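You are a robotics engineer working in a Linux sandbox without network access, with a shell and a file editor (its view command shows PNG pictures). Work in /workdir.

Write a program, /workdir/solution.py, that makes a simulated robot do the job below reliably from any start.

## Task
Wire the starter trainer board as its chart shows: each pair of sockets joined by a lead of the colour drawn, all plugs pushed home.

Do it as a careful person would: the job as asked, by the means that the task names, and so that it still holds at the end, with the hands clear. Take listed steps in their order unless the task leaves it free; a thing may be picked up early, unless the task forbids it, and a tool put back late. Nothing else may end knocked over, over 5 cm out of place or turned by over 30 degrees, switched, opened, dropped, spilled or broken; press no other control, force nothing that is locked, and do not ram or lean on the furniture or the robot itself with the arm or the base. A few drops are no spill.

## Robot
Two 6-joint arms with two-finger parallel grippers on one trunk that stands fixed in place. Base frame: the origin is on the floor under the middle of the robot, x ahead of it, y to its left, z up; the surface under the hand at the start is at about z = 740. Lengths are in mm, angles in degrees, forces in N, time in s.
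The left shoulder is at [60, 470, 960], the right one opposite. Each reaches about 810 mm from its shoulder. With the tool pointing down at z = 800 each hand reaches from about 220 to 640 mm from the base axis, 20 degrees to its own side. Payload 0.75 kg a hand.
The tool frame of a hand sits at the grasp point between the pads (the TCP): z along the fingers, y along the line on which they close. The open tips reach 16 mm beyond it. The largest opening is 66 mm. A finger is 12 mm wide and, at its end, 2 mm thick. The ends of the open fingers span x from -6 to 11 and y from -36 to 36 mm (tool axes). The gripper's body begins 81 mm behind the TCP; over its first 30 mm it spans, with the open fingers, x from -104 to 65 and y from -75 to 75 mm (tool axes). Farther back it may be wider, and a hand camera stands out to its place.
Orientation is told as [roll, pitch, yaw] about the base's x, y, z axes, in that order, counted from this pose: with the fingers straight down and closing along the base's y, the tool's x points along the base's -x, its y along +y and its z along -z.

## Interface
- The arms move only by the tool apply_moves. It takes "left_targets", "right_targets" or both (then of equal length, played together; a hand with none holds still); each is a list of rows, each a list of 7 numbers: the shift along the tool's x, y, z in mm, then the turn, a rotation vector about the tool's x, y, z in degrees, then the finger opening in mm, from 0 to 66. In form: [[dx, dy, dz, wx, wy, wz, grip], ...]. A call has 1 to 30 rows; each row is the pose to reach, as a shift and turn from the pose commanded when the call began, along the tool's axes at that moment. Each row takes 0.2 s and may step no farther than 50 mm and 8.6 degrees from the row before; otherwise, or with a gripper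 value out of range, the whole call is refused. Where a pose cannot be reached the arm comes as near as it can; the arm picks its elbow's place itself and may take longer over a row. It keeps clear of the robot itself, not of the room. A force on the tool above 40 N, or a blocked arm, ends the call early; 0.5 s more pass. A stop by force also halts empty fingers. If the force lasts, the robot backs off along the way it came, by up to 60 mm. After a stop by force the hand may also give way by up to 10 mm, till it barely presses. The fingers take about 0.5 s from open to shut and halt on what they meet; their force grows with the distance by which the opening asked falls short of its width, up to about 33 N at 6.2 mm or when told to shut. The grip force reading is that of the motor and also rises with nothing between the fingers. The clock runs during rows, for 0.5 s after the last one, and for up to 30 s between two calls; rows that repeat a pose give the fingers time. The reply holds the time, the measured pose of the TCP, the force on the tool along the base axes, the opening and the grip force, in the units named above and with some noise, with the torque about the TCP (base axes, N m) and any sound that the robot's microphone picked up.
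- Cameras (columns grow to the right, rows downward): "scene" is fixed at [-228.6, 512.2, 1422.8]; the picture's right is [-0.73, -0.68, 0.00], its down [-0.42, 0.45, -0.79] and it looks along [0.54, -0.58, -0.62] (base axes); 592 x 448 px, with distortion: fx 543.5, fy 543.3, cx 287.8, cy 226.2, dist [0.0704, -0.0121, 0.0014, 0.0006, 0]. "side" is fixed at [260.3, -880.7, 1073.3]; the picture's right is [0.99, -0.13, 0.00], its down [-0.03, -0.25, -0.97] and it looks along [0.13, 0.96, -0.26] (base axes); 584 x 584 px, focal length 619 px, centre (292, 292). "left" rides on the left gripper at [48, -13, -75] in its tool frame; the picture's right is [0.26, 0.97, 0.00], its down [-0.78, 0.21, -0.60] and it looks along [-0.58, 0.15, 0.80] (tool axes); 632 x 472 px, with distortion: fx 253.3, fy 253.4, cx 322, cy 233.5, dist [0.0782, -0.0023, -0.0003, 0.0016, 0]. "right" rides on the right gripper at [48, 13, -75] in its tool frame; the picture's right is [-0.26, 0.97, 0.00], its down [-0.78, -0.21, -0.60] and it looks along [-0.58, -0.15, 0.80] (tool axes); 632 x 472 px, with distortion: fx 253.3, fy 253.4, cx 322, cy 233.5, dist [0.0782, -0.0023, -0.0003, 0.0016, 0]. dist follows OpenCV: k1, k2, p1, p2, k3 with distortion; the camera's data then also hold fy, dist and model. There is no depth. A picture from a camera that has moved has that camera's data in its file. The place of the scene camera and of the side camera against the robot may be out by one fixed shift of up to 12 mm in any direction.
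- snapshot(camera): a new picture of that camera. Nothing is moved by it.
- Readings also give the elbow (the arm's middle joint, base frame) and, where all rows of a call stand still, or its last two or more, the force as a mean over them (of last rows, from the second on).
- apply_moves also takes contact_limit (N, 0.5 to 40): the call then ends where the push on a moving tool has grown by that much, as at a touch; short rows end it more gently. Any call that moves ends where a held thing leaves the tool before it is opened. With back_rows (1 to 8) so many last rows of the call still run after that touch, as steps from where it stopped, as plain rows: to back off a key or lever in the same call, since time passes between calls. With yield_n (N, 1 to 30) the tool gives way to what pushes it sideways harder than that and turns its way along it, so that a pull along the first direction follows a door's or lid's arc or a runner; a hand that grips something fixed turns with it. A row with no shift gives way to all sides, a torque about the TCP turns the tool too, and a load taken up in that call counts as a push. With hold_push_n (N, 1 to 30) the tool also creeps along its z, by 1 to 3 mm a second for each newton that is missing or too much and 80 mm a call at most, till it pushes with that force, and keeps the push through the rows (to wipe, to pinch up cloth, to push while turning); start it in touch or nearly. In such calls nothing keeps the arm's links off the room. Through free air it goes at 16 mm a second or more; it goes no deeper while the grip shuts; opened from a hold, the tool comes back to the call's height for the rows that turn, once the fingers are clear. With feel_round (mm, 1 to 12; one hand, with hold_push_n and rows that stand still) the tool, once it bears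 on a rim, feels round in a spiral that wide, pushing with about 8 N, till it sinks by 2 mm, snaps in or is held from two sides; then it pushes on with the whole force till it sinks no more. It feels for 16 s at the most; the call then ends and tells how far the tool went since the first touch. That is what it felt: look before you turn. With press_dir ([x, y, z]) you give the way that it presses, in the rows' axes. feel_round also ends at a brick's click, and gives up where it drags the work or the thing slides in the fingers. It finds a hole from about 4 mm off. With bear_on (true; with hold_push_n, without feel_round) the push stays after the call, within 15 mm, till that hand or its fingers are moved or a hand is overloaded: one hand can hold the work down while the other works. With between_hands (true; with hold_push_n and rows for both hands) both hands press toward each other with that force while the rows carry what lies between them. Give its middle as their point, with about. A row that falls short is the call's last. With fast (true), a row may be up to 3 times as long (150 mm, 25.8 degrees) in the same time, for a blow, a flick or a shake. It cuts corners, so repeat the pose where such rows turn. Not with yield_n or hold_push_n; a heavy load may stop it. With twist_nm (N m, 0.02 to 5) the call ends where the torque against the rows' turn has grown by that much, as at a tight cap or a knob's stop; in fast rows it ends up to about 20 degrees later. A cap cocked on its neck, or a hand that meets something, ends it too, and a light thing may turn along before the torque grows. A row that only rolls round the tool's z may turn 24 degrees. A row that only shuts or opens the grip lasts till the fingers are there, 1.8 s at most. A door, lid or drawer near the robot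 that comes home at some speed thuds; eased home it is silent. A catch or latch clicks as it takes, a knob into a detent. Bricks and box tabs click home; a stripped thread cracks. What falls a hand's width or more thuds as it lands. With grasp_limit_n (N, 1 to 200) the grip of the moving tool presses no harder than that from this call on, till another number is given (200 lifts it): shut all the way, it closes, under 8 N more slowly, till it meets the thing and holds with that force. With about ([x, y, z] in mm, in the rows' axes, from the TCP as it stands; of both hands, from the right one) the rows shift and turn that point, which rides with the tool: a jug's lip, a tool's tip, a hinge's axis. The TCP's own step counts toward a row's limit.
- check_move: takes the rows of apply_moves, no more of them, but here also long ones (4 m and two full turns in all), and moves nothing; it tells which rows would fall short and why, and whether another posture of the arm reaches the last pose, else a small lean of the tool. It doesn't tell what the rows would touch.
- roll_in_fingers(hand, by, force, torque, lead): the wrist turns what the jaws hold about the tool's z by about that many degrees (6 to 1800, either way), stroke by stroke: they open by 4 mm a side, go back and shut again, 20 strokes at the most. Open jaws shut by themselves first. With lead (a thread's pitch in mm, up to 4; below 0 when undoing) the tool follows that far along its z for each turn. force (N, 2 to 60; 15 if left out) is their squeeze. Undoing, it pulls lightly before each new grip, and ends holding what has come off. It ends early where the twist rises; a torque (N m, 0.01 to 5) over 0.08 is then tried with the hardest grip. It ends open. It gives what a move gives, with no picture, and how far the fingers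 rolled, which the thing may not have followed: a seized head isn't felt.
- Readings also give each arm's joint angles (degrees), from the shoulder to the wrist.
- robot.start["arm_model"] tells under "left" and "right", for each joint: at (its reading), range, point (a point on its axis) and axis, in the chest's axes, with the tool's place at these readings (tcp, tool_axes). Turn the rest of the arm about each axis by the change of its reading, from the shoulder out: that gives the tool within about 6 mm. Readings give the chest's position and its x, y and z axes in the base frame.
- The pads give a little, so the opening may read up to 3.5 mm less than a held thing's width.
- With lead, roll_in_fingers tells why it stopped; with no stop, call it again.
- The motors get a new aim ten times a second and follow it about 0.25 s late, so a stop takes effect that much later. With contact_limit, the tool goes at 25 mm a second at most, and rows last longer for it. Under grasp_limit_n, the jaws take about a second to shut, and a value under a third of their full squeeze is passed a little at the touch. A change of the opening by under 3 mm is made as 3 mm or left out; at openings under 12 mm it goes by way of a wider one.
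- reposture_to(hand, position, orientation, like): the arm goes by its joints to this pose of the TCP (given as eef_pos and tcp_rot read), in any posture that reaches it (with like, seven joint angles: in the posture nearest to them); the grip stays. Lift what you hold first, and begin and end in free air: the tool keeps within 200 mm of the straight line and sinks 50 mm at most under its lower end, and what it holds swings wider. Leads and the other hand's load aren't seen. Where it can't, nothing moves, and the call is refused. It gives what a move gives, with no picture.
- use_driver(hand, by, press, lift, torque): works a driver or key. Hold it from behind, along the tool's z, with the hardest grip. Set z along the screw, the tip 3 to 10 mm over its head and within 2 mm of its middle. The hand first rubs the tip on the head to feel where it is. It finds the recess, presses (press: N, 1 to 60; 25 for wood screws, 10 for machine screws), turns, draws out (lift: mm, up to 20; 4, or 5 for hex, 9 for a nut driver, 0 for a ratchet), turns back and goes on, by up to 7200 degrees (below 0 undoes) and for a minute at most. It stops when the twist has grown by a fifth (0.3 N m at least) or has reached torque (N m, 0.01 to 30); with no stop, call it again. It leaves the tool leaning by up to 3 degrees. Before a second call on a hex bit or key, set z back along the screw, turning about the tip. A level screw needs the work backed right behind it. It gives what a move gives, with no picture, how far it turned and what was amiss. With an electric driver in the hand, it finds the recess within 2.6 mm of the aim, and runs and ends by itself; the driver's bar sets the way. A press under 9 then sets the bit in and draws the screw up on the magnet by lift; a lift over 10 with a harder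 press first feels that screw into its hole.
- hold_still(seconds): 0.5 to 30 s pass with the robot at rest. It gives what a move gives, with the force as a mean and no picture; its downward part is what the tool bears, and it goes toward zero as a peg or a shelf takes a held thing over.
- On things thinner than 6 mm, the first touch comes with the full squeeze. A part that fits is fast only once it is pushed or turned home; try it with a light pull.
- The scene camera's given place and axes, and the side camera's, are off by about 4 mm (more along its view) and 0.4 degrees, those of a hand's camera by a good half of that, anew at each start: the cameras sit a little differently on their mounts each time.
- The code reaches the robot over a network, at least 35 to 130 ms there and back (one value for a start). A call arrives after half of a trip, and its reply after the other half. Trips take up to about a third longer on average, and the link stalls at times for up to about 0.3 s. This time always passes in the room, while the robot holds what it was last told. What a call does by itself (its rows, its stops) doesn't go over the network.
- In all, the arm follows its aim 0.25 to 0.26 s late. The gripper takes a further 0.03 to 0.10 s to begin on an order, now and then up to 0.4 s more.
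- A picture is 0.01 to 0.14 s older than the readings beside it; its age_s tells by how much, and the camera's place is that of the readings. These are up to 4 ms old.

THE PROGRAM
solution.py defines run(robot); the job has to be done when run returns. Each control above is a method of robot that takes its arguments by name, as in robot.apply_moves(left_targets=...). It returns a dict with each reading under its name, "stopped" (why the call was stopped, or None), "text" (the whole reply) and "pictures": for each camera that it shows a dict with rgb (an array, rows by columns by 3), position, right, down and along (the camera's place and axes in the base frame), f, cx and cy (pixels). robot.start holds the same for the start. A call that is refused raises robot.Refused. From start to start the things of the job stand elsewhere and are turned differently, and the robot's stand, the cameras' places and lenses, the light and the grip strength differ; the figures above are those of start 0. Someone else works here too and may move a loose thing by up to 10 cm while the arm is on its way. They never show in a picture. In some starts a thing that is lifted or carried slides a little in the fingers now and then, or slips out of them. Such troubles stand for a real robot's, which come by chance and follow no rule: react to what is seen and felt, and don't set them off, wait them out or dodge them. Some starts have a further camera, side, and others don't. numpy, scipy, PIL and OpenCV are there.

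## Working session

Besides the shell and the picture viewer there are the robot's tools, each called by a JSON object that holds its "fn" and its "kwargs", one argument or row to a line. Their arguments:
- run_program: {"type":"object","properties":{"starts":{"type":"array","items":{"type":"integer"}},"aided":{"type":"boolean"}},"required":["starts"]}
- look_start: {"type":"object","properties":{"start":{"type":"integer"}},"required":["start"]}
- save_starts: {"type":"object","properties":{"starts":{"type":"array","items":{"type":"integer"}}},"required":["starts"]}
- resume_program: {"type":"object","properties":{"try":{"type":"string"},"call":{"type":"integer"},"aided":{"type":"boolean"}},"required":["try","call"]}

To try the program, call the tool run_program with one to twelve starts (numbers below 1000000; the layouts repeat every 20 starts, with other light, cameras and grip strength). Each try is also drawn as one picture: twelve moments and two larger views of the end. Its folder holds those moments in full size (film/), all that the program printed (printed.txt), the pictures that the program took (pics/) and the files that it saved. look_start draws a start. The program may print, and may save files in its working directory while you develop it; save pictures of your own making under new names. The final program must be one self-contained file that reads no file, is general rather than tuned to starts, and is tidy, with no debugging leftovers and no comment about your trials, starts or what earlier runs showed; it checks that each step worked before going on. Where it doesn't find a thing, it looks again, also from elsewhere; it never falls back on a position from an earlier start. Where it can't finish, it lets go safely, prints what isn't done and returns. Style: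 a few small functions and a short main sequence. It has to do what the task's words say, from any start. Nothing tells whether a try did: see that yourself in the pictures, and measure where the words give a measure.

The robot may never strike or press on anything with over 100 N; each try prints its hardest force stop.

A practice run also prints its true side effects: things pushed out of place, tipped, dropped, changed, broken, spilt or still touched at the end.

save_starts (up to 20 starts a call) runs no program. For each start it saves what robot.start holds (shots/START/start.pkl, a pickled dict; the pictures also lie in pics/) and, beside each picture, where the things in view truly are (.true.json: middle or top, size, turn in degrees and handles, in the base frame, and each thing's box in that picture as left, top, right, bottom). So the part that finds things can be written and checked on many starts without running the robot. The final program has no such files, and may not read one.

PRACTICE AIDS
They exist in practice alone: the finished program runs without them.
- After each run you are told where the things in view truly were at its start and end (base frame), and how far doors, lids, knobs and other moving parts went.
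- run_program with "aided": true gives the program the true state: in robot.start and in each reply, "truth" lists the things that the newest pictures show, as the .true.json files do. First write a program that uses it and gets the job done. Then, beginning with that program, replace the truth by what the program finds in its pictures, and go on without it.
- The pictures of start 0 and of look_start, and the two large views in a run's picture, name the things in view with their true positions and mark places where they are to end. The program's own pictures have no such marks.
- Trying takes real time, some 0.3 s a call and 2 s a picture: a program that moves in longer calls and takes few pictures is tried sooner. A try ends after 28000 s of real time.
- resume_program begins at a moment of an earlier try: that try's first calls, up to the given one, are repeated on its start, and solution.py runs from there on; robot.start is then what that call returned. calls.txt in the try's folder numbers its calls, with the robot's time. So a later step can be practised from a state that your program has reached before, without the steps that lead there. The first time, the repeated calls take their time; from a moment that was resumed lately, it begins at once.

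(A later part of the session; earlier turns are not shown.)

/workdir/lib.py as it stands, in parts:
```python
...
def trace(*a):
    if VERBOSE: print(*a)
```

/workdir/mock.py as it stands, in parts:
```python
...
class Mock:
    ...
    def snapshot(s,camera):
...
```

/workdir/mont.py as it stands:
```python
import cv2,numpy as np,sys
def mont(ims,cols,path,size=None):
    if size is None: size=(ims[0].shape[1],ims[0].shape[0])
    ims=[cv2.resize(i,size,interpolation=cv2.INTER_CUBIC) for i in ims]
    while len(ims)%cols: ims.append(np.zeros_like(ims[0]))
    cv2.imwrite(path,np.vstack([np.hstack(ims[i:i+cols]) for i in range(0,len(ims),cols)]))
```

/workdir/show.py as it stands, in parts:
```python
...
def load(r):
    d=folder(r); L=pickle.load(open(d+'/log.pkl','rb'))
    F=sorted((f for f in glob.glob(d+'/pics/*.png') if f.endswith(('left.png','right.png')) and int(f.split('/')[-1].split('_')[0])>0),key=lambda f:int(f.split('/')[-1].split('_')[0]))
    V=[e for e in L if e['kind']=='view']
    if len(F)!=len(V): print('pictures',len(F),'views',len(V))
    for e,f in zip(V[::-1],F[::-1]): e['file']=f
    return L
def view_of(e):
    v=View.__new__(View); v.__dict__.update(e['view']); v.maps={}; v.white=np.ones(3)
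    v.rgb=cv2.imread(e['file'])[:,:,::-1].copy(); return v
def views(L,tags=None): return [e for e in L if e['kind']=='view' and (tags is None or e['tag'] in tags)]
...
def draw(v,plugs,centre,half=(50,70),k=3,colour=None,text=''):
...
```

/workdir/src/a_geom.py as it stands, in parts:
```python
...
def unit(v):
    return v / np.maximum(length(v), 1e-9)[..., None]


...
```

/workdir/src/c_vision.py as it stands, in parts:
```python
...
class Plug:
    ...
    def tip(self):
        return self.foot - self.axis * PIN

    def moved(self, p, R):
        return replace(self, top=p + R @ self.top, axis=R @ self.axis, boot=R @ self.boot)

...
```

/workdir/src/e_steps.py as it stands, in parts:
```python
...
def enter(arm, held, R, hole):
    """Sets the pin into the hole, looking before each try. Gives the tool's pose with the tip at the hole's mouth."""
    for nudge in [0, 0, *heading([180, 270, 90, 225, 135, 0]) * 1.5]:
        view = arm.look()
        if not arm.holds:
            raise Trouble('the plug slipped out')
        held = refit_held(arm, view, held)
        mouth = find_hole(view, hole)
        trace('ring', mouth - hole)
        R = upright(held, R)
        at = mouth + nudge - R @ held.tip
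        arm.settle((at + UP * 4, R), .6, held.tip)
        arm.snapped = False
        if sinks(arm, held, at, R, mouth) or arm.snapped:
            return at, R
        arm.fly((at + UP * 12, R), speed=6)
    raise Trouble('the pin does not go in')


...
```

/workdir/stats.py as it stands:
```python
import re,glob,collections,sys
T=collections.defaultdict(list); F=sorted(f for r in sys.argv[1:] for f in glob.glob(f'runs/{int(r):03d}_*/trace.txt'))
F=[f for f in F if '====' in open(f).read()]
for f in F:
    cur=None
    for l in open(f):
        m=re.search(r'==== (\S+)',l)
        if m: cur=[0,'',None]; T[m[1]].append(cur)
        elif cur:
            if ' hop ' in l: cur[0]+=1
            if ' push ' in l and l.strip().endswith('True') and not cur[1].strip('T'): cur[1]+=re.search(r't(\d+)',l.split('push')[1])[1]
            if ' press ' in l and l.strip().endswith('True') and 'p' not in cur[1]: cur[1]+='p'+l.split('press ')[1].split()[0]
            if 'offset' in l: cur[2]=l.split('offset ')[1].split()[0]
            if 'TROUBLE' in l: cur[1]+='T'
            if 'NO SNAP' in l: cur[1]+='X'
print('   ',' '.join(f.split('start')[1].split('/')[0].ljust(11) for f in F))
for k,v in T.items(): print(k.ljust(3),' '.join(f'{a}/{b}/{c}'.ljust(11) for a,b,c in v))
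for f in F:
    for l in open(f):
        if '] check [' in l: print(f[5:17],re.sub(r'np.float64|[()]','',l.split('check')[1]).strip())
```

{"fn": "run_program", "kwargs": {
  "starts": [512,513,514,515,516,517,518,519,520,521,522,523]
}}

```text
start 512: the program ran to its end; ended at 804 s after 525 calls; force stops 0; side effects: none; picture: runs/024_start512/film.png
truly, at the start (base frame, mm): red patch lead middle [237.0, 323.0, 750.0]; red banana plug middle [219.0, 220.0, 769.0], turned 180.0 degrees; red banana plug middle [255.0, 220.0, 769.0], turned 180.0 degrees; red patch lead middle [309.0, 323.0, 750.0]; red banana plug middle [291.0, 220.0, 769.0], turned 180.0 degrees; red banana plug middle [327.0, 220.0, 769.0], turned 180.0 degrees; blue patch lead middle [381.0, 323.0, 750.0]; blue banana plug middle [363.0, 220.0, 769.0], turned 180.0 degrees; blue banana plug middle [399.0, 220.0, 769.0], turned 180.0 degrees; green patch lead middle [453.0, 323.0, 750.0]; green banana plug middle [435.0, 220.0, 769.0], turned 180.0 degrees; green banana plug middle [471.0, 220.0, 769.0], turned 180.0 degrees; yellow patch lead middle [237.0, -323.0, 750.0]; yellow banana plug middle [219.0, -220.0, 769.0], turned 0.0 degrees; yellow banana plug middle [255.0, -220.0, 769.0], turned 0.0 degrees; yellow patch lead middle [309.0, -323.0, 750.0]
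truly, at the end (base frame, mm): red patch lead middle [282.0, 109.0, 766.0]; red banana plug middle [374.0, 18.0, 785.0], turned -103.0 degrees; red banana plug middle [374.0, 148.0, 785.0], turned -126.0 degrees; red patch lead middle [287.0, 28.0, 775.0]; red banana plug middle [374.0, -38.0, 785.0], turned -73.0 degrees; red banana plug middle [374.0, 120.0, 785.0], turned -32.0 degrees; blue patch lead middle [358.0, 184.0, 784.0]; blue banana plug middle [270.0, 125.0, 785.0], turned 159.0 degrees; blue banana plug middle [374.0, 92.0, 785.0], turned -151.0 degrees; green patch lead middle [369.0, 130.0, 781.0]; green banana plug middle [270.0, 95.0, 785.0], turned 122.0 degrees; green banana plug middle [374.0, -10.0, 785.0], turned 151.0 degrees; yellow patch lead middle [266.0, -123.0, 766.0]; yellow banana plug middle [270.0, -15.0, 785.0], turned -30.0 degrees; yellow banana plug middle [374.0, -66.0, 785.0], turned -46.0 degrees; yellow patch lead middle [297.0, -207.0, 770.0]
395 ('NO SNAP',)

start 513: the program ran to its end; ended at 844 s after 552 calls; force stops 0; side effects: none; picture: runs/024_start513/film.png
truly, at the start (base frame, mm): red patch lead middle [237.0, 323.0, 750.0]; red banana plug middle [219.0, 220.0, 769.0], turned 180.0 degrees; red banana plug middle [255.0, 220.0, 769.0], turned 180.0 degrees; red patch lead middle [309.0, 323.0, 750.0]; red banana plug middle [291.0, 220.0, 769.0], turned 180.0 degrees; red banana plug middle [327.0, 220.0, 769.0], turned 180.0 degrees; blue patch lead middle [381.0, 323.0, 750.0]; blue banana plug middle [363.0, 220.0, 769.0], turned 180.0 degrees; blue banana plug middle [399.0, 220.0, 769.0], turned 180.0 degrees; green patch lead middle [453.0, 323.0, 750.0]; green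 banana plug middle [435.0, 220.0, 769.0], turned 180.0 degrees; green banana plug middle [471.0, 220.0, 769.0], turned 180.0 degrees; yellow patch lead middle [237.0, -323.0, 750.0]; yellow banana plug middle [219.0, -220.0, 769.0], turned 0.0 degrees; yellow banana plug middle [255.0, -220.0, 769.0], turned 0.0 degrees; yellow patch lead middle [309.0, -323.0, 750.0]
truly, at the end (base frame, mm): red patch lead middle [282.0, 112.0, 766.0]; red banana plug middle [374.0, 18.0, 785.0], turned -109.0 degrees; red banana plug middle [374.0, 148.0, 785.0], turned -128.0 degrees; red patch lead middle [279.0, 31.0, 778.0]; red banana plug middle [374.0, -38.0, 785.0], turned -79.0 degrees; red banana plug middle [374.0, 120.0, 785.0], turned -62.0 degrees; blue patch lead middle [357.0, 190.0, 781.0]; blue banana plug middle [270.0, 125.0, 785.0], turned 155.0 degrees; blue banana plug middle [374.0, 92.0, 785.0], turned -151.0 degrees; green patch lead middle [367.0, 131.0, 778.0]; green banana plug middle [270.0, 95.0, 785.0], turned 126.0 degrees; green banana plug middle [374.0, -10.0, 785.0], turned 157.0 degrees; yellow patch lead middle [265.0, -122.0, 765.0]; yellow banana plug middle [270.0, -15.0, 785.0], turned -34.0 degrees; yellow banana plug middle [374.0, -66.0, 785.0], turned -47.0 degrees; yellow patch lead middle [297.0, -207.0, 770.0]

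start 514: the program ran to its end; ended at 779 s after 515 calls; force stops 0; side effects: none; picture: runs/024_start514/film.png
truly, at the start (base frame, mm): red patch lead middle [237.0, 323.0, 750.0]; red banana plug middle [219.0, 220.0, 769.0], turned -180.0 degrees; red banana plug middle [255.0, 220.0, 769.0], turned 180.0 degrees; red patch lead middle [309.0, 323.0, 750.0]; red banana plug middle [291.0, 220.0, 769.0], turned -180.0 degrees; red banana plug middle [327.0, 220.0, 769.0], turned 180.0 degrees; blue patch lead middle [381.0, 323.0, 750.0]; blue banana plug middle [363.0, 220.0, 769.0], turned -180.0 degrees; blue banana plug middle [399.0, 220.0, 769.0], turned 180.0 degrees; green patch lead middle [453.0, 323.0, 750.0]; green banana plug middle [435.0, 220.0, 769.0], turned -180.0 degrees; green banana plug middle [471.0, 220.0, 769.0], turned 180.0 degrees; yellow patch lead middle [237.0, -323.0, 750.0]; yellow banana plug middle [219.0, -220.0, 769.0], turned 0.0 degrees; yellow banana plug middle [255.0, -220.0, 769.0], turned 0.0 degrees; yellow patch lead middle [309.0, -323.0, 750.0]
truly, at the end (base frame, mm): red patch lead middle [280.0, 106.0, 766.0]; red banana plug middle [374.0, 18.0, 785.0], turned -101.0 degrees; red banana plug middle [374.0, 148.0, 785.0], turned -121.0 degrees; red patch lead middle [289.0, 28.0, 775.0]; red banana plug middle [374.0, -38.0, 785.0], turned -77.0 degrees; red banana plug middle [374.0, 120.0, 785.0], turned -24.0 degrees; blue patch lead middle [357.0, 188.0, 781.0]; blue banana plug middle [270.0, 125.0, 785.0], turned 158.0 degrees; blue banana plug middle [374.0, 92.0, 785.0], turned -150.0 degrees; green patch lead middle [367.0, 131.0, 777.0]; green banana plug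 middle [270.0, 95.0, 785.0], turned 126.0 degrees; green banana plug middle [374.0, -10.0, 785.0], turned 157.0 degrees; yellow patch lead middle [266.0, -123.0, 766.0]; yellow banana plug middle [270.0, -15.0, 785.0], turned -32.0 degrees; yellow banana plug middle [374.0, -66.0, 785.0], turned -50.0 degrees; yellow patch lead middle [300.0, -208.0, 770.0]

start 515: the program ran to its end; ended at 797 s after 546 calls; force stops 0; side effects: none; picture: runs/024_start515/film.png
truly, at the start (base frame, mm): red patch lead middle [237.0, 323.0, 750.0]; red banana plug middle [219.0, 220.0, 769.0], turned -180.0 degrees; red banana plug middle [255.0, 220.0, 769.0], turned 180.0 degrees; red patch lead middle [309.0, 323.0, 750.0]; red banana plug middle [291.0, 220.0, 769.0], turned -180.0 degrees; red banana plug middle [327.0, 220.0, 769.0], turned 180.0 degrees; blue patch lead middle [381.0, 323.0, 750.0]; blue banana plug middle [363.0, 220.0, 769.0], turned -180.0 degrees; blue banana plug middle [399.0, 220.0, 769.0], turned 180.0 degrees; green patch lead middle [453.0, 323.0, 750.0]; green banana plug middle [435.0, 220.0, 769.0], turned -180.0 degrees; green banana plug middle [471.0, 220.0, 769.0], turned 180.0 degrees; yellow patch lead middle [237.0, -323.0, 750.0]; yellow banana plug middle [219.0, -220.0, 769.0], turned 0.0 degrees; yellow banana plug middle [255.0, -220.0, 769.0], turned 0.0 degrees; yellow patch lead middle [309.0, -323.0, 750.0]
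truly, at the end (base frame, mm): red patch lead middle [280.0, 102.0, 765.0]; red banana plug middle [374.0, 18.0, 785.0], turned -95.0 degrees; red banana plug middle [374.0, 148.0, 785.0], turned -120.0 degrees; red patch lead middle [285.0, 29.0, 776.0]; red banana plug middle [374.0, -38.0, 785.0], turned -74.0 degrees; red banana plug middle [374.0, 120.0, 785.0], turned -40.0 degrees; blue patch lead middle [356.0, 188.0, 780.0]; blue banana plug middle [270.0, 125.0, 785.0], turned 160.0 degrees; blue banana plug middle [374.0, 92.0, 785.0], turned -148.0 degrees; green patch lead middle [368.0, 130.0, 778.0]; green banana plug middle [270.0, 95.0, 785.0], turned 123.0 degrees; green banana plug middle [374.0, -10.0, 785.0], turned 153.0 degrees; yellow patch lead middle [271.0, -127.0, 767.0]; yellow banana plug middle [270.0, -15.0, 785.0], turned -17.0 degrees; yellow banana plug middle [374.0, -66.0, 786.0], turned -48.0 degrees; yellow patch lead middle [299.0, -207.0, 770.0]

start 516: the program ran to its end; ended at 848 s after 544 calls; force stops 0; side effects: none; picture: runs/024_start516/film.png
truly, at the start (base frame, mm): red patch lead middle [237.0, 323.0, 750.0]; red banana plug middle [219.0, 220.0, 769.0], turned 180.0 degrees; red banana plug middle [255.0, 220.0, 769.0], turned 180.0 degrees; red patch lead middle [309.0, 323.0, 750.0]; red banana plug middle [291.0, 220.0, 769.0], turned 180.0 degrees; red banana plug middle [327.0, 220.0, 769.0], turned 180.0 degrees; blue patch lead middle [381.0, 323.0, 750.0]; blue banana plug middle [363.0, 220.0, 769.0], turned 180.0 degrees; blue banana plug middle [399.0, 220.0, 769.0], turned 180.0 degrees; green patch lead middle [453.0, 323.0, 750.0]; green banana plug middle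 [435.0, 220.0, 769.0], turned 180.0 degrees; green banana plug middle [471.0, 220.0, 769.0], turned 180.0 degrees; yellow patch lead middle [237.0, -323.0, 750.0]; yellow banana plug middle [219.0, -220.0, 769.0], turned 0.0 degrees; yellow banana plug middle [255.0, -220.0, 769.0], turned 0.0 degrees; yellow patch lead middle [309.0, -323.0, 750.0]
truly, at the end (base frame, mm): red patch lead middle [284.0, 113.0, 766.0]; red banana plug middle [374.0, 18.0, 785.0], turned -104.0 degrees; red banana plug middle [374.0, 148.0, 785.0], turned -135.0 degrees; red patch lead middle [289.0, 29.0, 777.0]; red banana plug middle [374.0, -38.0, 785.0], turned -77.0 degrees; red banana plug middle [374.0, 120.0, 785.0], turned -27.0 degrees; blue patch lead middle [357.0, 178.0, 785.0]; blue banana plug middle [270.0, 125.0, 785.0], turned 162.0 degrees; blue banana plug middle [374.0, 92.0, 785.0], turned -149.0 degrees; green patch lead middle [370.0, 130.0, 785.0]; green banana plug middle [270.0, 95.0, 785.0], turned 124.0 degrees; green banana plug middle [374.0, -10.0, 785.0], turned 156.0 degrees; yellow patch lead middle [267.0, -124.0, 765.0]; yellow banana plug middle [270.0, -15.0, 785.0], turned -31.0 degrees; yellow banana plug middle [374.0, -66.0, 785.0], turned -46.0 degrees; yellow patch lead middle [296.0, -207.0, 771.0]

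start 517: the program ran to its end; ended at 833 s after 536 calls; force stops 0; side effects: none; picture: runs/024_start517/film.png
truly, at the start (base frame, mm): red patch lead middle [237.0, 323.0, 750.0]; red banana plug middle [219.0, 220.0, 769.0], turned -180.0 degrees; red banana plug middle [255.0, 220.0, 769.0], turned 180.0 degrees; red patch lead middle [309.0, 323.0, 750.0]; red banana plug middle [291.0, 220.0, 769.0], turned -180.0 degrees; red banana plug middle [327.0, 220.0, 769.0], turned 180.0 degrees; blue patch lead middle [381.0, 323.0, 750.0]; blue banana plug middle [363.0, 220.0, 769.0], turned -180.0 degrees; blue banana plug middle [399.0, 220.0, 769.0], turned 180.0 degrees; green patch lead middle [453.0, 323.0, 750.0]; green banana plug middle [435.0, 220.0, 769.0], turned -180.0 degrees; green banana plug middle [471.0, 220.0, 769.0], turned 180.0 degrees; yellow patch lead middle [237.0, -323.0, 750.0]; yellow banana plug middle [219.0, -220.0, 769.0], turned 0.0 degrees; yellow banana plug middle [255.0, -220.0, 769.0], turned 0.0 degrees; yellow patch lead middle [309.0, -323.0, 750.0]
truly, at the end (base frame, mm): red patch lead middle [281.0, 109.0, 766.0]; red banana plug middle [374.0, 18.0, 785.0], turned -103.0 degrees; red banana plug middle [374.0, 148.0, 785.0], turned -125.0 degrees; red patch lead middle [287.0, 30.0, 777.0]; red banana plug middle [374.0, -38.0, 785.0], turned -83.0 degrees; red banana plug middle [374.0, 120.0, 785.0], turned -30.0 degrees; blue patch lead middle [357.0, 187.0, 780.0]; blue banana plug middle [270.0, 125.0, 785.0], turned 158.0 degrees; blue banana plug middle [374.0, 92.0, 785.0], turned -151.0 degrees; green patch lead middle [371.0, 128.0, 775.0]; green banana plug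 middle [270.0, 95.0, 785.0], turned 122.0 degrees; green banana plug middle [374.0, -10.0, 785.0], turned 150.0 degrees; yellow patch lead middle [266.0, -123.0, 766.0]; yellow banana plug middle [270.0, -15.0, 785.0], turned -31.0 degrees; yellow banana plug middle [374.0, -66.0, 785.0], turned -47.0 degrees; yellow patch lead middle [295.0, -206.0, 770.0]
413 ('NO SNAP',)

start 518: the program ran to its end; ended at 805 s after 534 calls; force stops 0; side effects: none; picture: runs/024_start518/film.png
truly, at the start (base frame, mm): red patch lead middle [237.0, 323.0, 750.0]; red banana plug middle [219.0, 220.0, 769.0], turned -180.0 degrees; red banana plug middle [255.0, 220.0, 769.0], turned 180.0 degrees; red patch lead middle [309.0, 323.0, 750.0]; red banana plug middle [291.0, 220.0, 769.0], turned -180.0 degrees; red banana plug middle [327.0, 220.0, 769.0], turned 180.0 degrees; blue patch lead middle [381.0, 323.0, 750.0]; blue banana plug middle [363.0, 220.0, 769.0], turned -180.0 degrees; blue banana plug middle [399.0, 220.0, 769.0], turned 180.0 degrees; green patch lead middle [453.0, 323.0, 750.0]; green banana plug middle [435.0, 220.0, 769.0], turned -180.0 degrees; green banana plug middle [471.0, 220.0, 769.0], turned 180.0 degrees; yellow patch lead middle [237.0, -323.0, 750.0]; yellow banana plug middle [219.0, -220.0, 769.0], turned 0.0 degrees; yellow banana plug middle [255.0, -220.0, 769.0], turned 0.0 degrees; yellow patch lead middle [309.0, -323.0, 750.0]
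truly, at the end (base frame, mm): red patch lead middle [291.0, 113.0, 766.0]; red banana plug middle [374.0, 18.0, 785.0], turned -89.0 degrees; red banana plug middle [374.0, 148.0, 785.0], turned -153.0 degrees; red patch lead middle [288.0, 28.0, 777.0]; red banana plug middle [374.0, -38.0, 785.0], turned -76.0 degrees; red banana plug middle [374.0, 120.0, 785.0], turned -30.0 degrees; blue patch lead middle [358.0, 181.0, 786.0]; blue banana plug middle [270.0, 125.0, 785.0], turned 161.0 degrees; blue banana plug middle [374.0, 92.0, 785.0], turned -152.0 degrees; green patch lead middle [368.0, 130.0, 784.0]; green banana plug middle [270.0, 95.0, 785.0], turned 123.0 degrees; green banana plug middle [374.0, -10.0, 785.0], turned 151.0 degrees; yellow patch lead middle [267.0, -124.0, 765.0]; yellow banana plug middle [270.0, -15.0, 785.0], turned -30.0 degrees; yellow banana plug middle [374.0, -66.0, 785.0], turned -47.0 degrees; yellow patch lead middle [297.0, -206.0, 770.0]

start 519: the program ran to its end; ended at 821 s after 526 calls; force stops 0; side effects: none; picture: runs/024_start519/film.png
truly, at the start (base frame, mm): red patch lead middle [237.0, 323.0, 750.0]; red banana plug middle [219.0, 220.0, 769.0], turned -180.0 degrees; red banana plug middle [255.0, 220.0, 769.0], turned 180.0 degrees; red patch lead middle [309.0, 323.0, 750.0]; red banana plug middle [291.0, 220.0, 769.0], turned -180.0 degrees; red banana plug middle [327.0, 220.0, 769.0], turned 180.0 degrees; blue patch lead middle [381.0, 323.0, 750.0]; blue banana plug middle [363.0, 220.0, 769.0], turned -180.0 degrees; blue banana plug middle [399.0, 220.0, 769.0], turned 180.0 degrees; green patch lead middle [453.0, 323.0, 750.0]; green banana plug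 middle [435.0, 220.0, 769.0], turned -180.0 degrees; green banana plug middle [471.0, 220.0, 769.0], turned 180.0 degrees; yellow patch lead middle [237.0, -323.0, 750.0]; yellow banana plug middle [219.0, -220.0, 769.0], turned 0.0 degrees; yellow banana plug middle [255.0, -220.0, 769.0], turned 0.0 degrees; yellow patch lead middle [309.0, -323.0, 750.0]
truly, at the end (base frame, mm): red patch lead middle [284.0, 109.0, 766.0]; red banana plug middle [374.0, 18.0, 785.0], turned -91.0 degrees; red banana plug middle [374.0, 148.0, 785.0], turned -135.0 degrees; red patch lead middle [287.0, 29.0, 775.0]; red banana plug middle [374.0, -38.0, 785.0], turned -80.0 degrees; red banana plug middle [374.0, 120.0, 785.0], turned -30.0 degrees; blue patch lead middle [360.0, 173.0, 789.0]; blue banana plug middle [270.0, 125.0, 785.0], turned 161.0 degrees; blue banana plug middle [374.0, 92.0, 785.0], turned -148.0 degrees; green patch lead middle [375.0, 126.0, 792.0]; green banana plug middle [270.0, 95.0, 785.0], turned 110.0 degrees; green banana plug middle [374.0, -10.0, 785.0], turned 156.0 degrees; yellow patch lead middle [260.0, -117.0, 766.0]; yellow banana plug middle [270.0, -15.0, 785.0], turned -48.0 degrees; yellow banana plug middle [374.0, -66.0, 785.0], turned -46.0 degrees; yellow patch lead middle [298.0, -207.0, 770.0]

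start 520: the program ran to its end; ended at 778 s after 516 calls; force stops 0; side effects: none; picture: runs/024_start520/film.png
truly, at the start (base frame, mm): red patch lead middle [237.0, 323.0, 750.0]; red banana plug middle [219.0, 220.0, 769.0], turned 180.0 degrees; red banana plug middle [255.0, 220.0, 769.0], turned 180.0 degrees; red patch lead middle [309.0, 323.0, 750.0]; red banana plug middle [291.0, 220.0, 769.0], turned 180.0 degrees; red banana plug middle [327.0, 220.0, 769.0], turned 180.0 degrees; blue patch lead middle [381.0, 323.0, 750.0]; blue banana plug middle [363.0, 220.0, 769.0], turned 180.0 degrees; blue banana plug middle [399.0, 220.0, 769.0], turned 180.0 degrees; green patch lead middle [453.0, 323.0, 750.0]; green banana plug middle [435.0, 220.0, 769.0], turned 180.0 degrees; green banana plug middle [471.0, 220.0, 769.0], turned 180.0 degrees; yellow patch lead middle [237.0, -323.0, 750.0]; yellow banana plug middle [219.0, -220.0, 769.0], turned 0.0 degrees; yellow banana plug middle [255.0, -220.0, 769.0], turned 0.0 degrees; yellow patch lead middle [309.0, -323.0, 750.0]
truly, at the end (base frame, mm): red patch lead middle [281.0, 104.0, 766.0]; red banana plug middle [374.0, 18.0, 785.0], turned -90.0 degrees; red banana plug middle [374.0, 148.0, 785.0], turned -126.0 degrees; red patch lead middle [288.0, 28.0, 775.0]; red banana plug middle [374.0, -38.0, 785.0], turned -74.0 degrees; red banana plug middle [374.0, 120.0, 785.0], turned -31.0 degrees; blue patch lead middle [358.0, 184.0, 785.0]; blue banana plug middle [270.0, 125.0, 785.0], turned 161.0 degrees; blue banana plug middle [374.0, 92.0, 785.0], turned -151.0 degrees; green patch lead middle [369.0, 130.0, 782.0]; green banana plug middle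 [270.0, 95.0, 785.0], turned 122.0 degrees; green banana plug middle [374.0, -10.0, 785.0], turned 152.0 degrees; yellow patch lead middle [266.0, -123.0, 765.0]; yellow banana plug middle [270.0, -15.0, 785.0], turned -31.0 degrees; yellow banana plug middle [374.0, -66.0, 785.0], turned -47.0 degrees; yellow patch lead middle [299.0, -207.0, 770.0]

start 521: the program ran to its end; ended at 840 s after 556 calls; force stops 0; side effects: none; picture: runs/024_start521/film.png
truly, at the start (base frame, mm): red patch lead middle [237.0, 323.0, 750.0]; red banana plug middle [219.0, 220.0, 769.0], turned -180.0 degrees; red banana plug middle [255.0, 220.0, 769.0], turned 180.0 degrees; red patch lead middle [309.0, 323.0, 750.0]; red banana plug middle [291.0, 220.0, 769.0], turned -180.0 degrees; red banana plug middle [327.0, 220.0, 769.0], turned 180.0 degrees; blue patch lead middle [381.0, 323.0, 750.0]; blue banana plug middle [363.0, 220.0, 769.0], turned -180.0 degrees; blue banana plug middle [399.0, 220.0, 769.0], turned 180.0 degrees; green patch lead middle [453.0, 323.0, 750.0]; green banana plug middle [435.0, 220.0, 769.0], turned -180.0 degrees; green banana plug middle [471.0, 220.0, 769.0], turned 180.0 degrees; yellow patch lead middle [237.0, -323.0, 750.0]; yellow banana plug middle [219.0, -220.0, 769.0], turned 0.0 degrees; yellow banana plug middle [255.0, -220.0, 769.0], turned 0.0 degrees; yellow patch lead middle [309.0, -323.0, 750.0]
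truly, at the end (base frame, mm): red patch lead middle [280.0, 101.0, 766.0]; red banana plug middle [374.0, 18.0, 785.0], turned -90.0 degrees; red banana plug middle [374.0, 148.0, 785.0], turned -121.0 degrees; red patch lead middle [286.0, 28.0, 775.0]; red banana plug middle [374.0, -38.0, 785.0], turned -73.0 degrees; red banana plug middle [374.0, 120.0, 785.0], turned -36.0 degrees; blue patch lead middle [354.0, 186.0, 776.0]; blue banana plug middle [270.0, 125.0, 785.0], turned 165.0 degrees; blue banana plug middle [374.0, 92.0, 785.0], turned -150.0 degrees; green patch lead middle [365.0, 132.0, 774.0]; green banana plug middle [270.0, 95.0, 785.0], turned 135.0 degrees; green banana plug middle [374.0, -10.0, 785.0], turned 155.0 degrees; yellow patch lead middle [272.0, -128.0, 766.0]; yellow banana plug middle [270.0, -15.0, 785.0], turned -18.0 degrees; yellow banana plug middle [374.0, -66.0, 785.0], turned -45.0 degrees; yellow patch lead middle [297.0, -207.0, 770.0]

start 522: the program ran to its end; ended at 832 s after 562 calls; force stops 0; side effects: none; picture: runs/024_start522/film.png
truly, at the start (base frame, mm): red patch lead middle [237.0, 323.0, 750.0]; red banana plug middle [219.0, 220.0, 769.0], turned 180.0 degrees; red banana plug middle [255.0, 220.0, 769.0], turned 180.0 degrees; red patch lead middle [309.0, 323.0, 750.0]; red banana plug middle [291.0, 220.0, 769.0], turned 180.0 degrees; red banana plug middle [327.0, 220.0, 769.0], turned 180.0 degrees; blue patch lead middle [381.0, 323.0, 750.0]; blue banana plug middle [363.0, 220.0, 769.0], turned 180.0 degrees; blue banana plug middle [399.0, 220.0, 769.0], turned 180.0 degrees; green patch lead middle [453.0, 323.0, 750.0]; green banana plug middle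 [435.0, 220.0, 769.0], turned 180.0 degrees; green banana plug middle [471.0, 220.0, 769.0], turned 180.0 degrees; yellow patch lead middle [237.0, -323.0, 750.0]; yellow banana plug middle [219.0, -220.0, 769.0], turned 0.0 degrees; yellow banana plug middle [255.0, -220.0, 769.0], turned 0.0 degrees; yellow patch lead middle [309.0, -323.0, 750.0]
truly, at the end (base frame, mm): red patch lead middle [281.0, 104.0, 766.0]; red banana plug middle [374.0, 18.0, 785.0], turned -90.0 degrees; red banana plug middle [374.0, 148.0, 785.0], turned -126.0 degrees; red patch lead middle [287.0, 29.0, 775.0]; red banana plug middle [374.0, -38.0, 785.0], turned -79.0 degrees; red banana plug middle [374.0, 120.0, 785.0], turned -31.0 degrees; blue patch lead middle [356.0, 184.0, 782.0]; blue banana plug middle [270.0, 125.0, 785.0], turned 157.0 degrees; blue banana plug middle [374.0, 92.0, 785.0], turned -149.0 degrees; green patch lead middle [368.0, 130.0, 779.0]; green banana plug middle [270.0, 95.0, 785.0], turned 114.0 degrees; green banana plug middle [374.0, -10.0, 785.0], turned 154.0 degrees; yellow patch lead middle [259.0, -116.0, 766.0]; yellow banana plug middle [270.0, -15.0, 785.0], turned -47.0 degrees; yellow banana plug middle [374.0, -66.0, 785.0], turned -47.0 degrees; yellow patch lead middle [299.0, -207.0, 770.0]

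start 523: the program ran to its end; ended at 1081 s after 741 calls; force stops 0; side effects: none; picture: runs/024_start523/film.png
truly, at the start (base frame, mm): red patch lead middle [237.0, 323.0, 750.0]; red banana plug middle [219.0, 220.0, 769.0], turned 180.0 degrees; red banana plug middle [255.0, 220.0, 769.0], turned 180.0 degrees; red patch lead middle [309.0, 323.0, 750.0]; red banana plug middle [291.0, 220.0, 769.0], turned 180.0 degrees; red banana plug middle [327.0, 220.0, 769.0], turned 180.0 degrees; blue patch lead middle [381.0, 323.0, 750.0]; blue banana plug middle [363.0, 220.0, 769.0], turned 180.0 degrees; blue banana plug middle [399.0, 220.0, 769.0], turned 180.0 degrees; green patch lead middle [453.0, 323.0, 750.0]; green banana plug middle [435.0, 220.0, 769.0], turned 180.0 degrees; green banana plug middle [471.0, 220.0, 769.0], turned 180.0 degrees; yellow patch lead middle [237.0, -323.0, 750.0]; yellow banana plug middle [219.0, -220.0, 769.0], turned 0.0 degrees; yellow banana plug middle [255.0, -220.0, 769.0], turned 0.0 degrees; yellow patch lead middle [309.0, -323.0, 750.0]
truly, at the end (base frame, mm): red patch lead middle [281.0, 108.0, 766.0]; red banana plug middle [374.0, 18.0, 785.0], turned -102.0 degrees; red banana plug middle [374.0, 148.0, 785.0], turned -124.0 degrees; red patch lead middle [288.0, 29.0, 775.0]; red banana plug middle [374.0, -38.0, 785.0], turned -81.0 degrees; red banana plug middle [374.0, 120.0, 785.0], turned -30.0 degrees; blue patch lead middle [356.0, 187.0, 781.0]; blue banana plug middle [270.0, 125.0, 785.0], turned 161.0 degrees; blue banana plug middle [374.0, 92.0, 785.0], turned -150.0 degrees; green patch lead middle [367.0, 130.0, 778.0]; green banana plug middle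 [270.0, 95.0, 785.0], turned 123.0 degrees; green banana plug middle [374.0, -10.0, 785.0], turned 152.0 degrees; yellow patch lead middle [261.0, -118.0, 766.0]; yellow banana plug middle [270.0, -15.0, 785.0], turned -44.0 degrees; yellow banana plug middle [374.0, -66.0, 785.0], turned -48.0 degrees; yellow patch lead middle [297.0, -207.0, 770.0]
224 ('NO SNAP',)
462 ('NO SNAP',)
589 ('TROUBLE', 'set_in', Trouble('the pin does not go in'))
695 ('NO SNAP',)
```

```bash
cd /workdir; python stats.py 24 | head -17; grep -h "] check \[" runs/024_*/trace.txt | sed 's/np.float64//g;s/[()]//g;s/.*check//' | python -c "
import sys
print([min(eval(l)) for l in sys.stdin])"; sed -n '/==== 96/,/==== 4/p' runs/024_start515/trace.txt | cut -c1-130 | tail -9;  sed -n '/==== X2/,/==== 0A/p' runs/024_start523/trace.txt | grep -v "ring \[\|settle" | cut -c1-130
```

```text
    512         513         514         515         516         517         518         519         520         521         522         523        
1   1/18/-45    1/16/-45    1/16/-45    1/18/-60    2/18/-45    1/18/-45    1/18/-45    1/23/-60    1/18/-45    2/20/-60    1/16/-60    1/16/-60   
96  1/16/-45    1/16/-45    1/18/-45    1/18/-45    1/18/-45    1/16/-45    1/16/-45    2/18/-45    1/18/-45    2/26/-45    1/18/-45    1/16/-45   
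4   2/18/45     2/16/45     1/18/45     2/20/45     1/18/45     2/23/45     1/18/45     1/16/45     2/16/45     1/18/45     2/18/45     2/18/45    
A1  1/18/-45    1/16/-45    1/23/-45    1/20/-45    1/18/-45    1/16/-45    1/18/-45    1/20/-45    1/18/-45    1/23/-45    1/18/-45    1/16/-45   
0B  1/16/90     1/18/60     1/16/60     1/18/60     1/18/60     1/16/60     1/16/60     1/20/60     1/18/60     1/18/60     1/16/60     1/23/60    
A2  1/18/90     2/20/90     1/18/90     1/16/90     1/18/90     1/16/-45    1/18/90     1/23/90     1/23/90     1/20/90     1/20/90     1/Xp12/90  
3   1/16/45     1/16/45     1/18/45     1/16/45     1/18/45     1/18/45     1/18/45     1/16/45     1/16/45     1/18/45     1/16/45     3/18/45    
2   1/12/-45    1/16/-45    1/16/-45    1/16/-45    1/18/-45    1/16/-45    1/16/-45    1/16/-45    1/16/-45    1/18/-45    2/16/-45    1/18/-45   
97  1/20/-60    1/23/-60    1/18/-60    1/18/-45    1/20/-60    1/20/-60    1/18/-45    1/18/-45    1/20/-45    1/18/-45    1/18/-45    1/20/-60   
+A  2/16/-90    1/18/-90    1/18/-90    1/16/-90    1/18/-90    1/18/-90    1/16/-90    1/18/-90    1/16/-90    1/18/-90    1/16/-90    1/16/-90   
95  1/18/-45    1/16/-45    1/20/-45    1/16/-45    1/20/-45    1/16/-45    1/16/-45    1/23/-45    1/16/-45    1/16/-45    1/20/-45    1/20/-45   
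+B  1/18/-120   1/18/-120   1/18/-120   1/23/-120   1/23/-120   1/20/-120   1/20/-120   1/20/-120   1/20/-120   1/20/-120   1/18/-120   1/18/-120  
X2  1/Xp16/45   1/18/45     1/18/45     1/18/45     1/26/45     2/Xp16/45   1/20/45     1/20/45     1/20/45     1/26/45     1/20/45     1/Xp12/45  
0A  1/16/-45    1/16/-45    1/16/-45    1/18/-45    1/18/-45    1/18/-45    1/16/-45    1/16/-45    1/18/-45    1/18/-45    1/20/-45    2/18/-45   
X1  2/16/45     3/18/45     1/16/45     1/18/45     1/20/45     1/16/45     1/18/45     1/18/60     1/16/45     1/20/45     2/18/60     14/T20/45  
98  1/20/45     1/18/45     1/16/45     3/18/45     1/20/45     1/18/45     3/23/45     1/18/45     1/26/45     1/20/45     2/26/45     1/Xp16/45  
[0.53, 0.53, 0.59, 0.6, 0.54, 0.51, 0.58, 0.55, 0.54, 0.51, 0.52, 0.55]
[85 136s] ring [-0.62 -0.54  0.  ]
[92 143s] settle 6 [ 0.09 -0.57 -3.65]
[94 145s] hop 0 ring 0 pushed [-0.35 -1.15 -7.58]
[95 146s] push t12 [  0.11  -0.53 -11.67] [-4.3, -5.5, 15.8] 27.6 False
[96 149s] push t16 [  0.04  -0.05 -15.89] [-1.8, -0.1, 11.8] 26.7 False
[97 151s] push t18 [  0.03   0.53 -19.23] [-2.5, -1.2, 16.1] 27.0 True
[98 154s] push t20 [ -0.12   0.31 -19.95] [1.9, 1.7, 21.3] 27.3 True
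[98 154s] SNAP
[104 163s] ==== 4 right yellow
[440 676s] ==== X2 left blue
[442 680s] locate [356.13 222.28 792.08] [-0.06  0.05  1.  ] foot [ 2.8  -1.58  0.17] boot 90 score 0.85
[443 680s] offset 45
[445 683s] locate [356.22 223.4  791.46] [-0.06  0.02  1.  ] foot [ 2.94  0.4  -0.48] boot 93 score 0.64
[449 688s] closed 10.6 [ 0.58  0.1  -0.76]
[450 690s] pulled 0 [-3.04 20.64 31.36] [7.8, -7.0, -7.6]
[453 696s] held 10.6 [-1.15  0.31 -1.7 ] tip [11.85 -0.21 42.42] [ 0.31 -0.21 -1.28] score 0.42
[456 699s] hop 0 ring 0 pushed [-0.56  1.16 -5.01]
[457 700s] push t12 [-1.08  1.4  -8.79] [-0.3, -1.7, 11.0] 33.2 False
[458 703s] push t16 [ -0.48   1.38 -10.06] [8.6, -14.6, 2.9] 32.9 False
[459 706s] push t18 [ -0.56   1.25 -11.45] [9.7, -16.1, 5.6] 33.1 False
[460 708s] push t20 [ -0.35   1.26 -12.4 ] [10.0, -17.2, 7.2] 32.8 False
[461 711s] push t23 [ -0.25   1.17 -13.5 ] [8.8, -13.4, 9.5] 32.6 False
[462 714s] push t26 [ -0.64   1.47 -15.06] [12.7, -18.7, 9.9] 33.3 False
[462 714s] NO SNAP
[468 721s] locate [263.66 127.6  809.93] [0.   0.04 1.  ] foot [-0.09 -0.41 -0.04] boot 90 score 0.47
[472 726s] press 6 [-0.25  0.5   1.2 ] [-5.4, 7.6, 7.7] False
[473 727s] press 6 [ 0.24 -0.61  0.41] [-7.0, 9.8, 10.7] False
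[474 728s] press 12 [-0.03  0.55 -2.74] [2.2, -6.8, 19.2] True
[475 729s] press 20 [-0.08 -0.16 -3.18] [3.0, -5.8, 33.5] True
[476 732s] ==== 0A left blue
```

```bash
cd /workdir && sed -n '/==== X1/,/==== 98/p' runs/024_start523/trace.txt | grep -v "ring \[.*x" | awk '/locate|closed|TROUBLE|push /{print} /held/{h=$0} /] ring/{r=$0} / hop /{sub(/.*held /,"",h); sub(/.*ring/,"",r); x=$0; sub(/.*pushed/,"",x); print $1,h,r,x}' | tr -s ' ' | cut -c1-170; python -c "
from show import *
L=load('24_523'); A=[e for e in views(L,['enter']) if 515<=e['n']<=650]
print([e['n'] for e in A])
ims=[]
T=[e for e in L if e['kind']=='trace' and e['args'][0]=='held']
for e in [A[0],A[1],A[3],A[7],A[8],A[-1]]:
    v=view_of(e); t=next(t for t in T if t['n']==e['n'])['args']; top,tip=t[2],t[4]; p,R=e['pose']
    pl=Plug('green',top,unit(top-tip),np.array([1.,0,0])).moved(p,R)
    ims.append(draw(v,[pl],pl.top-pl.axis*25,half=(60,70),k=3.5,text=str(e['n'])))
mont(ims,3,'v/a.png')
"
```

```text
[517 789s] locate [428.01 222.46 792.05] [-0.04 0.05 1. ] foot [ 0.06 -1.85 0.1 ] boot 90 score 0.89
[520 792s] locate [428.53 222.74 791.39] [-0.09 0.01 1. ] foot [ 2. -0.54 -0.49] boot 93 score 0.60
[522 796s] closed 10.6 [-0.81 0.41 0.02]
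[537 10.6 [-1.51 0.49 -0.17] tip [12.46 1.16 43.65] [ 1.46 1.16 -1.12] score 0.46 [0.24 0.77 0. ] [-0.66 -0.67 -1.45]
[546 10.6 [-1.62 0.3 -0.17] tip [12.57 1.31 43.58] [ 0.11 0.14 -0.07] score 0.44 [0.35 0.38 0. ] [-0.32 0.01 -1.59]
[552 10.6 [-1.79 0.39 -0.26] tip [12.81 1.16 43.35] [ 0.24 -0.14 -0.23] score 0.46 [0.54 0.42 0. ] [-1.97 0.11 -1.58]
[557 10.6 [-2.01 0.52 -0.38] tip [13.03 0.88 43.09] [ 0.21 -0.28 -0.26] score 0.45 [0.41 0.24 0. ] [ 0.27 -1.14 -2.61]
[562 10.6 [-1.83 0.54 -0.2 ] tip [12.82 1.22 43.4 ] [-0.21 0.34 0.31] score 0.41 [0.36 0.47 0. ] [ 0.26 1.91 -1.63]
[573 10.6 [-2.13 0.61 -0.35] tip [13.21 1.35 43.01] [ 0.39 0.13 -0.39] score 0.45 [0.38 0.38 0. ] [-1.2 -2.12 -1.51]
[580 10.6 [-2.09 0.47 -0.25] tip [12.84 0.47 43.25] [-0.37 -0.88 0.25] score 0.46 [0.44 0.35 0. ] [-1.22 1.18 -1.73]
[588 10.6 [-2.36 0.41 -0.38] tip [13.76 0.92 42.7 ] [ 0.92 0.46 -0.56] score 0.46 [0.74 0.4 0. ] [ 0.34 1.48 -1.4 ]
[589 870s] TROUBLE set_in the pin does not go in
[602 10.6 [-2.19 0.4 -0.62] tip [14.09 1.03 42.4 ] [ 3.09 1.03 -2.37] score 0.47 [0.36 0.44 0. ] [-0.17 0.7 -1.23]
[609 10.6 [-2.16 0.3 -0.54] tip [13.33 0.36 42.77] [-0.76 -0.66 0.37] score 0.42 [0.62 0.34 0. ] [-0.74 0.72 -1.72]
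[621 10.6 [-2.31 0.33 -0.59] tip [14.28 0.54 42.31] [ 0.95 0.17 -0.46] score 0.45 [0.46 0.43 0. ] [-1.46 -0.21 -1.5 ]
[634 10.6 [-2.51 0.53 -0.67] tip [14.65 0.79 42. ] [ 0.37 0.25 -0.31] score 0.40 [0.51 0.4 0. ] [-0.26 -1.52 -3.32]
[646 10.6 [-2.64 0.49 -0.67] tip [14.05 1.06 42.19] [-0.6 0.27 0.18] score 0.41 [0.31 0.36 0. ] [-0.5 1.23 -1.21]
[656 10.6 [-2.73 0.78 -0.67] tip [15.11 1.13 41.73] [ 1.06 0.08 -0.46] score 0.44 [0.54 0.35 0. ] [ 0.12 -0.77 -5.3 ]
[657 943s] push t12 [ 0.96 1.33 -9.62] [4.8, -8.5, 10.0] 33.0 False
[658 946s] push t16 [ 1.64 1.4 -12.48] [11.4, -13.9, 3.8] 33.2 False
[659 948s] push t18 [ 1.72 1.11 -14.54] [9.6, -12.2, 8.1] 33.4 False
[660 951s] push t20 [ 1.35 1.21 -17.69] [10.5, -14.0, 5.1] 33.4 True
[661 954s] push t23 [ 1.4 1.31 -19.67] [11.7, -14.3, 8.7] 33.2 True
[526, 539, 548, 554, 559, 564, 575, 582, 592, 604, 611, 623, 636, 648]
```

View /workdir/v/a.png

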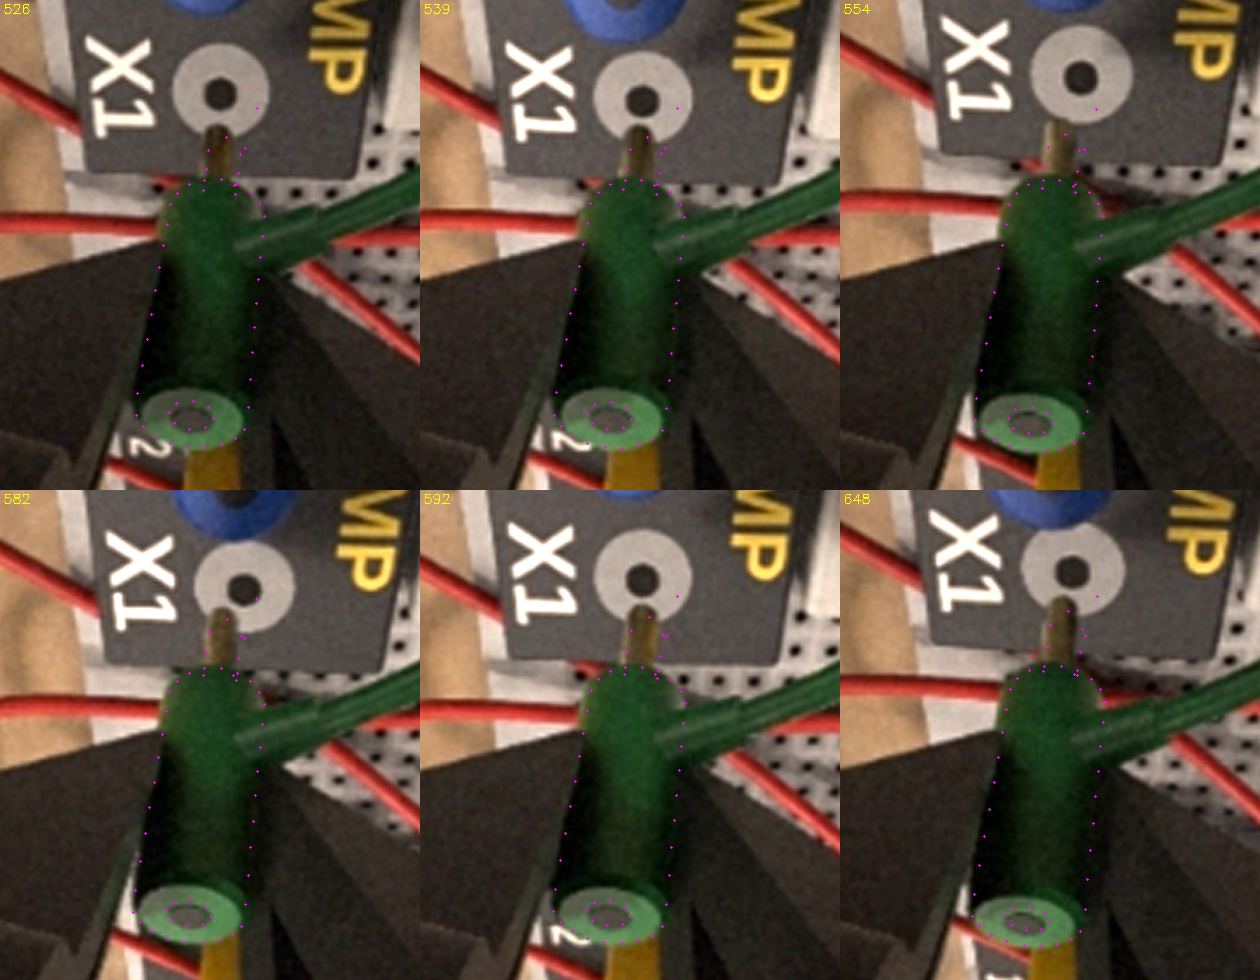

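```bash
cd /workdir && cat > tipy.py <<'E'
import re,glob,sys,numpy as np
for f in sorted(f for r in sys.argv[1:] for f in glob.glob(f'runs/{int(r):03d}_*/trace.txt')):
    out=[];new=False
    for l in open(f):
        if '====' in l: new=True
        if ' held ' in l and new:
            new=False
            top=np.array(l.split('[')[2].split(']')[0].split(),float); tip=np.array(l.split('[')[3].split(']')[0].split(),float)
            out.append(tip[1])
    print(f[14:17],' '.join(f'{y:4.1f}' for y in out[:8]),'|',' '.join(f'{y:4.1f}' for y in out[8:]))
E
python tipy.py 23 24
```

```text
500 -0.4 -0.2  0.1 -0.2 -0.0  0.6  0.5  0.1 |  0.1 -0.4 -0.2  0.2 -0.4 -0.7 -0.4 -1.0
501 -0.2 -0.2  0.9 -0.2 -0.7  0.7  0.3  0.2 |  0.3 -0.1  0.4  0.3 -0.8  0.4 -0.1 -0.1
502  0.2 -0.0  0.4 -0.0 -0.7  1.1  0.4  0.4 |  0.6  0.1  0.6  0.5 -0.6  0.6  0.4 -0.2
503 -0.3 -0.6 -0.2 -0.5 -1.4 -0.5 -0.3  0.0 | -0.1 -0.3  0.4  0.1 -0.2  1.1  0.3 -0.1
504 -0.5 -0.7 -0.4 -0.4 -0.6  0.7 -0.0 -0.2 |  0.1 -0.3  0.2  0.7 -0.8  1.0  0.8 -0.0
505 -0.3  0.3  0.2 -0.5  0.2 -0.2  0.3  0.4 |  0.3  0.0 -0.0  0.1 -0.5  1.3  0.4 -0.2
506 -0.2 -0.2  0.1 -0.4 -1.0  0.0  0.2  0.3 | -0.0  0.1  0.4 -0.0 -0.2  0.7  0.5 -0.4
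507 -1.1 -0.6 -0.3 -0.5 -0.6 -0.0 -0.5 -0.6 | -0.2  0.0  0.1  0.3 -0.7 -0.9  0.5 -0.4
508 -0.5  0.3  0.2  0.1 -0.3  0.3  0.2  0.4 |  0.6  0.1  0.5  0.5 -0.4  1.0  0.6  0.2
509  0.0 -0.5 -0.2 -0.1 -0.5  0.5  0.3  0.1 |  0.1 -0.1  0.0  0.2 -0.9  0.8  1.0 -0.7
510 -0.3 -0.8 -0.3 -0.7 -0.5  0.0 -0.3 -0.3 |  0.5 -0.3  0.3  0.5 -0.5  1.1  0.5 -0.5
511 -0.3  0.1 -0.0 -0.3 -0.8 -0.2 -0.1 -0.2 | -0.2 -0.5 -0.1 -0.0 -0.7  0.3  0.1 -0.7
512 -0.5 -0.3  0.7 -0.2  0.4  0.6  0.6 -0.2 |  0.3 -0.1  0.5  0.7 -0.3  0.5  0.7 -0.4
513  0.0 -0.1  1.0 -0.2  0.3  1.2  0.3 -0.0 |  0.1 -0.5  0.2 -0.1 -0.7  0.5 -0.5 -0.6
514  0.4  0.4  0.5  0.2  0.1  0.7  0.9  0.1 | -0.0 -0.5  0.0  0.1 -0.8  0.4 -0.1 -0.8
515  0.2  0.2  0.4  0.4  0.3  1.1  0.3  0.7 | -0.7 -0.3 -0.0  0.2 -0.8  0.7  0.0 -0.7
516 -0.5  0.0 -0.1 -0.5 -0.0 -0.3 -0.1  0.7 | -0.3 -0.1 -0.2  0.1 -0.7  1.3 -0.6 -0.5
517  0.2 -0.3  1.6 -0.2  0.3  1.1  0.6  0.3 |  0.1  0.1  0.4  0.2 -0.8  1.3  0.7 -0.1
518  0.4 -0.1  0.0 -0.1  0.3  0.6  0.0  0.2 |  0.1  0.2  0.6  0.2 -0.4  0.9  0.7 -0.3
519 -0.3 -0.3 -0.4 -0.1 -0.4  0.2 -0.4 -0.0 | -0.4  0.1  0.2  0.4 -0.8  1.8  0.3 -0.7
520 -0.1 -0.6  0.9 -0.1 -0.3  1.0  0.4  0.1 |  0.5 -0.2  0.4  0.2 -0.9  0.6 -0.1 -0.5
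521 -0.2 -0.3 -0.8 -0.1 -0.1  0.1  0.3  0.4 |  0.2  0.1  0.6  0.5  0.2  0.6  1.5 -0.2
522 -0.8 -0.3  0.5 -0.5 -0.1  0.2 -0.6 -0.3 | -0.3  0.2  0.8  0.7 -0.5  1.6  1.0 -0.0
523 -0.4 -0.9 -0.2 -0.6 -0.7  0.4  0.0 -0.3 |  0.5  0.4  0.2  0.1 -0.2  1.4  1.2 -0.1
```

```bash
cd /workdir && sed -i 's/heading(\[180, 270, 90, 225, 135, 0\])/heading([180, 270, 90, 0, 225, 135, 315, 45])/' src/e_steps.py && grep -n "for nudge" src/e_steps.py && cat > solution.py <<'E'
def run(robot):
    r = robot.snapshot(camera='right')
    print([t for t in r.get('truth', []) if 'yellow banana' in str(t)])
E
```

```text
74:    for nudge in [0, 0, *heading([180, 270, 90, 0, 225, 135, 315, 45]) * 1.5]:
```

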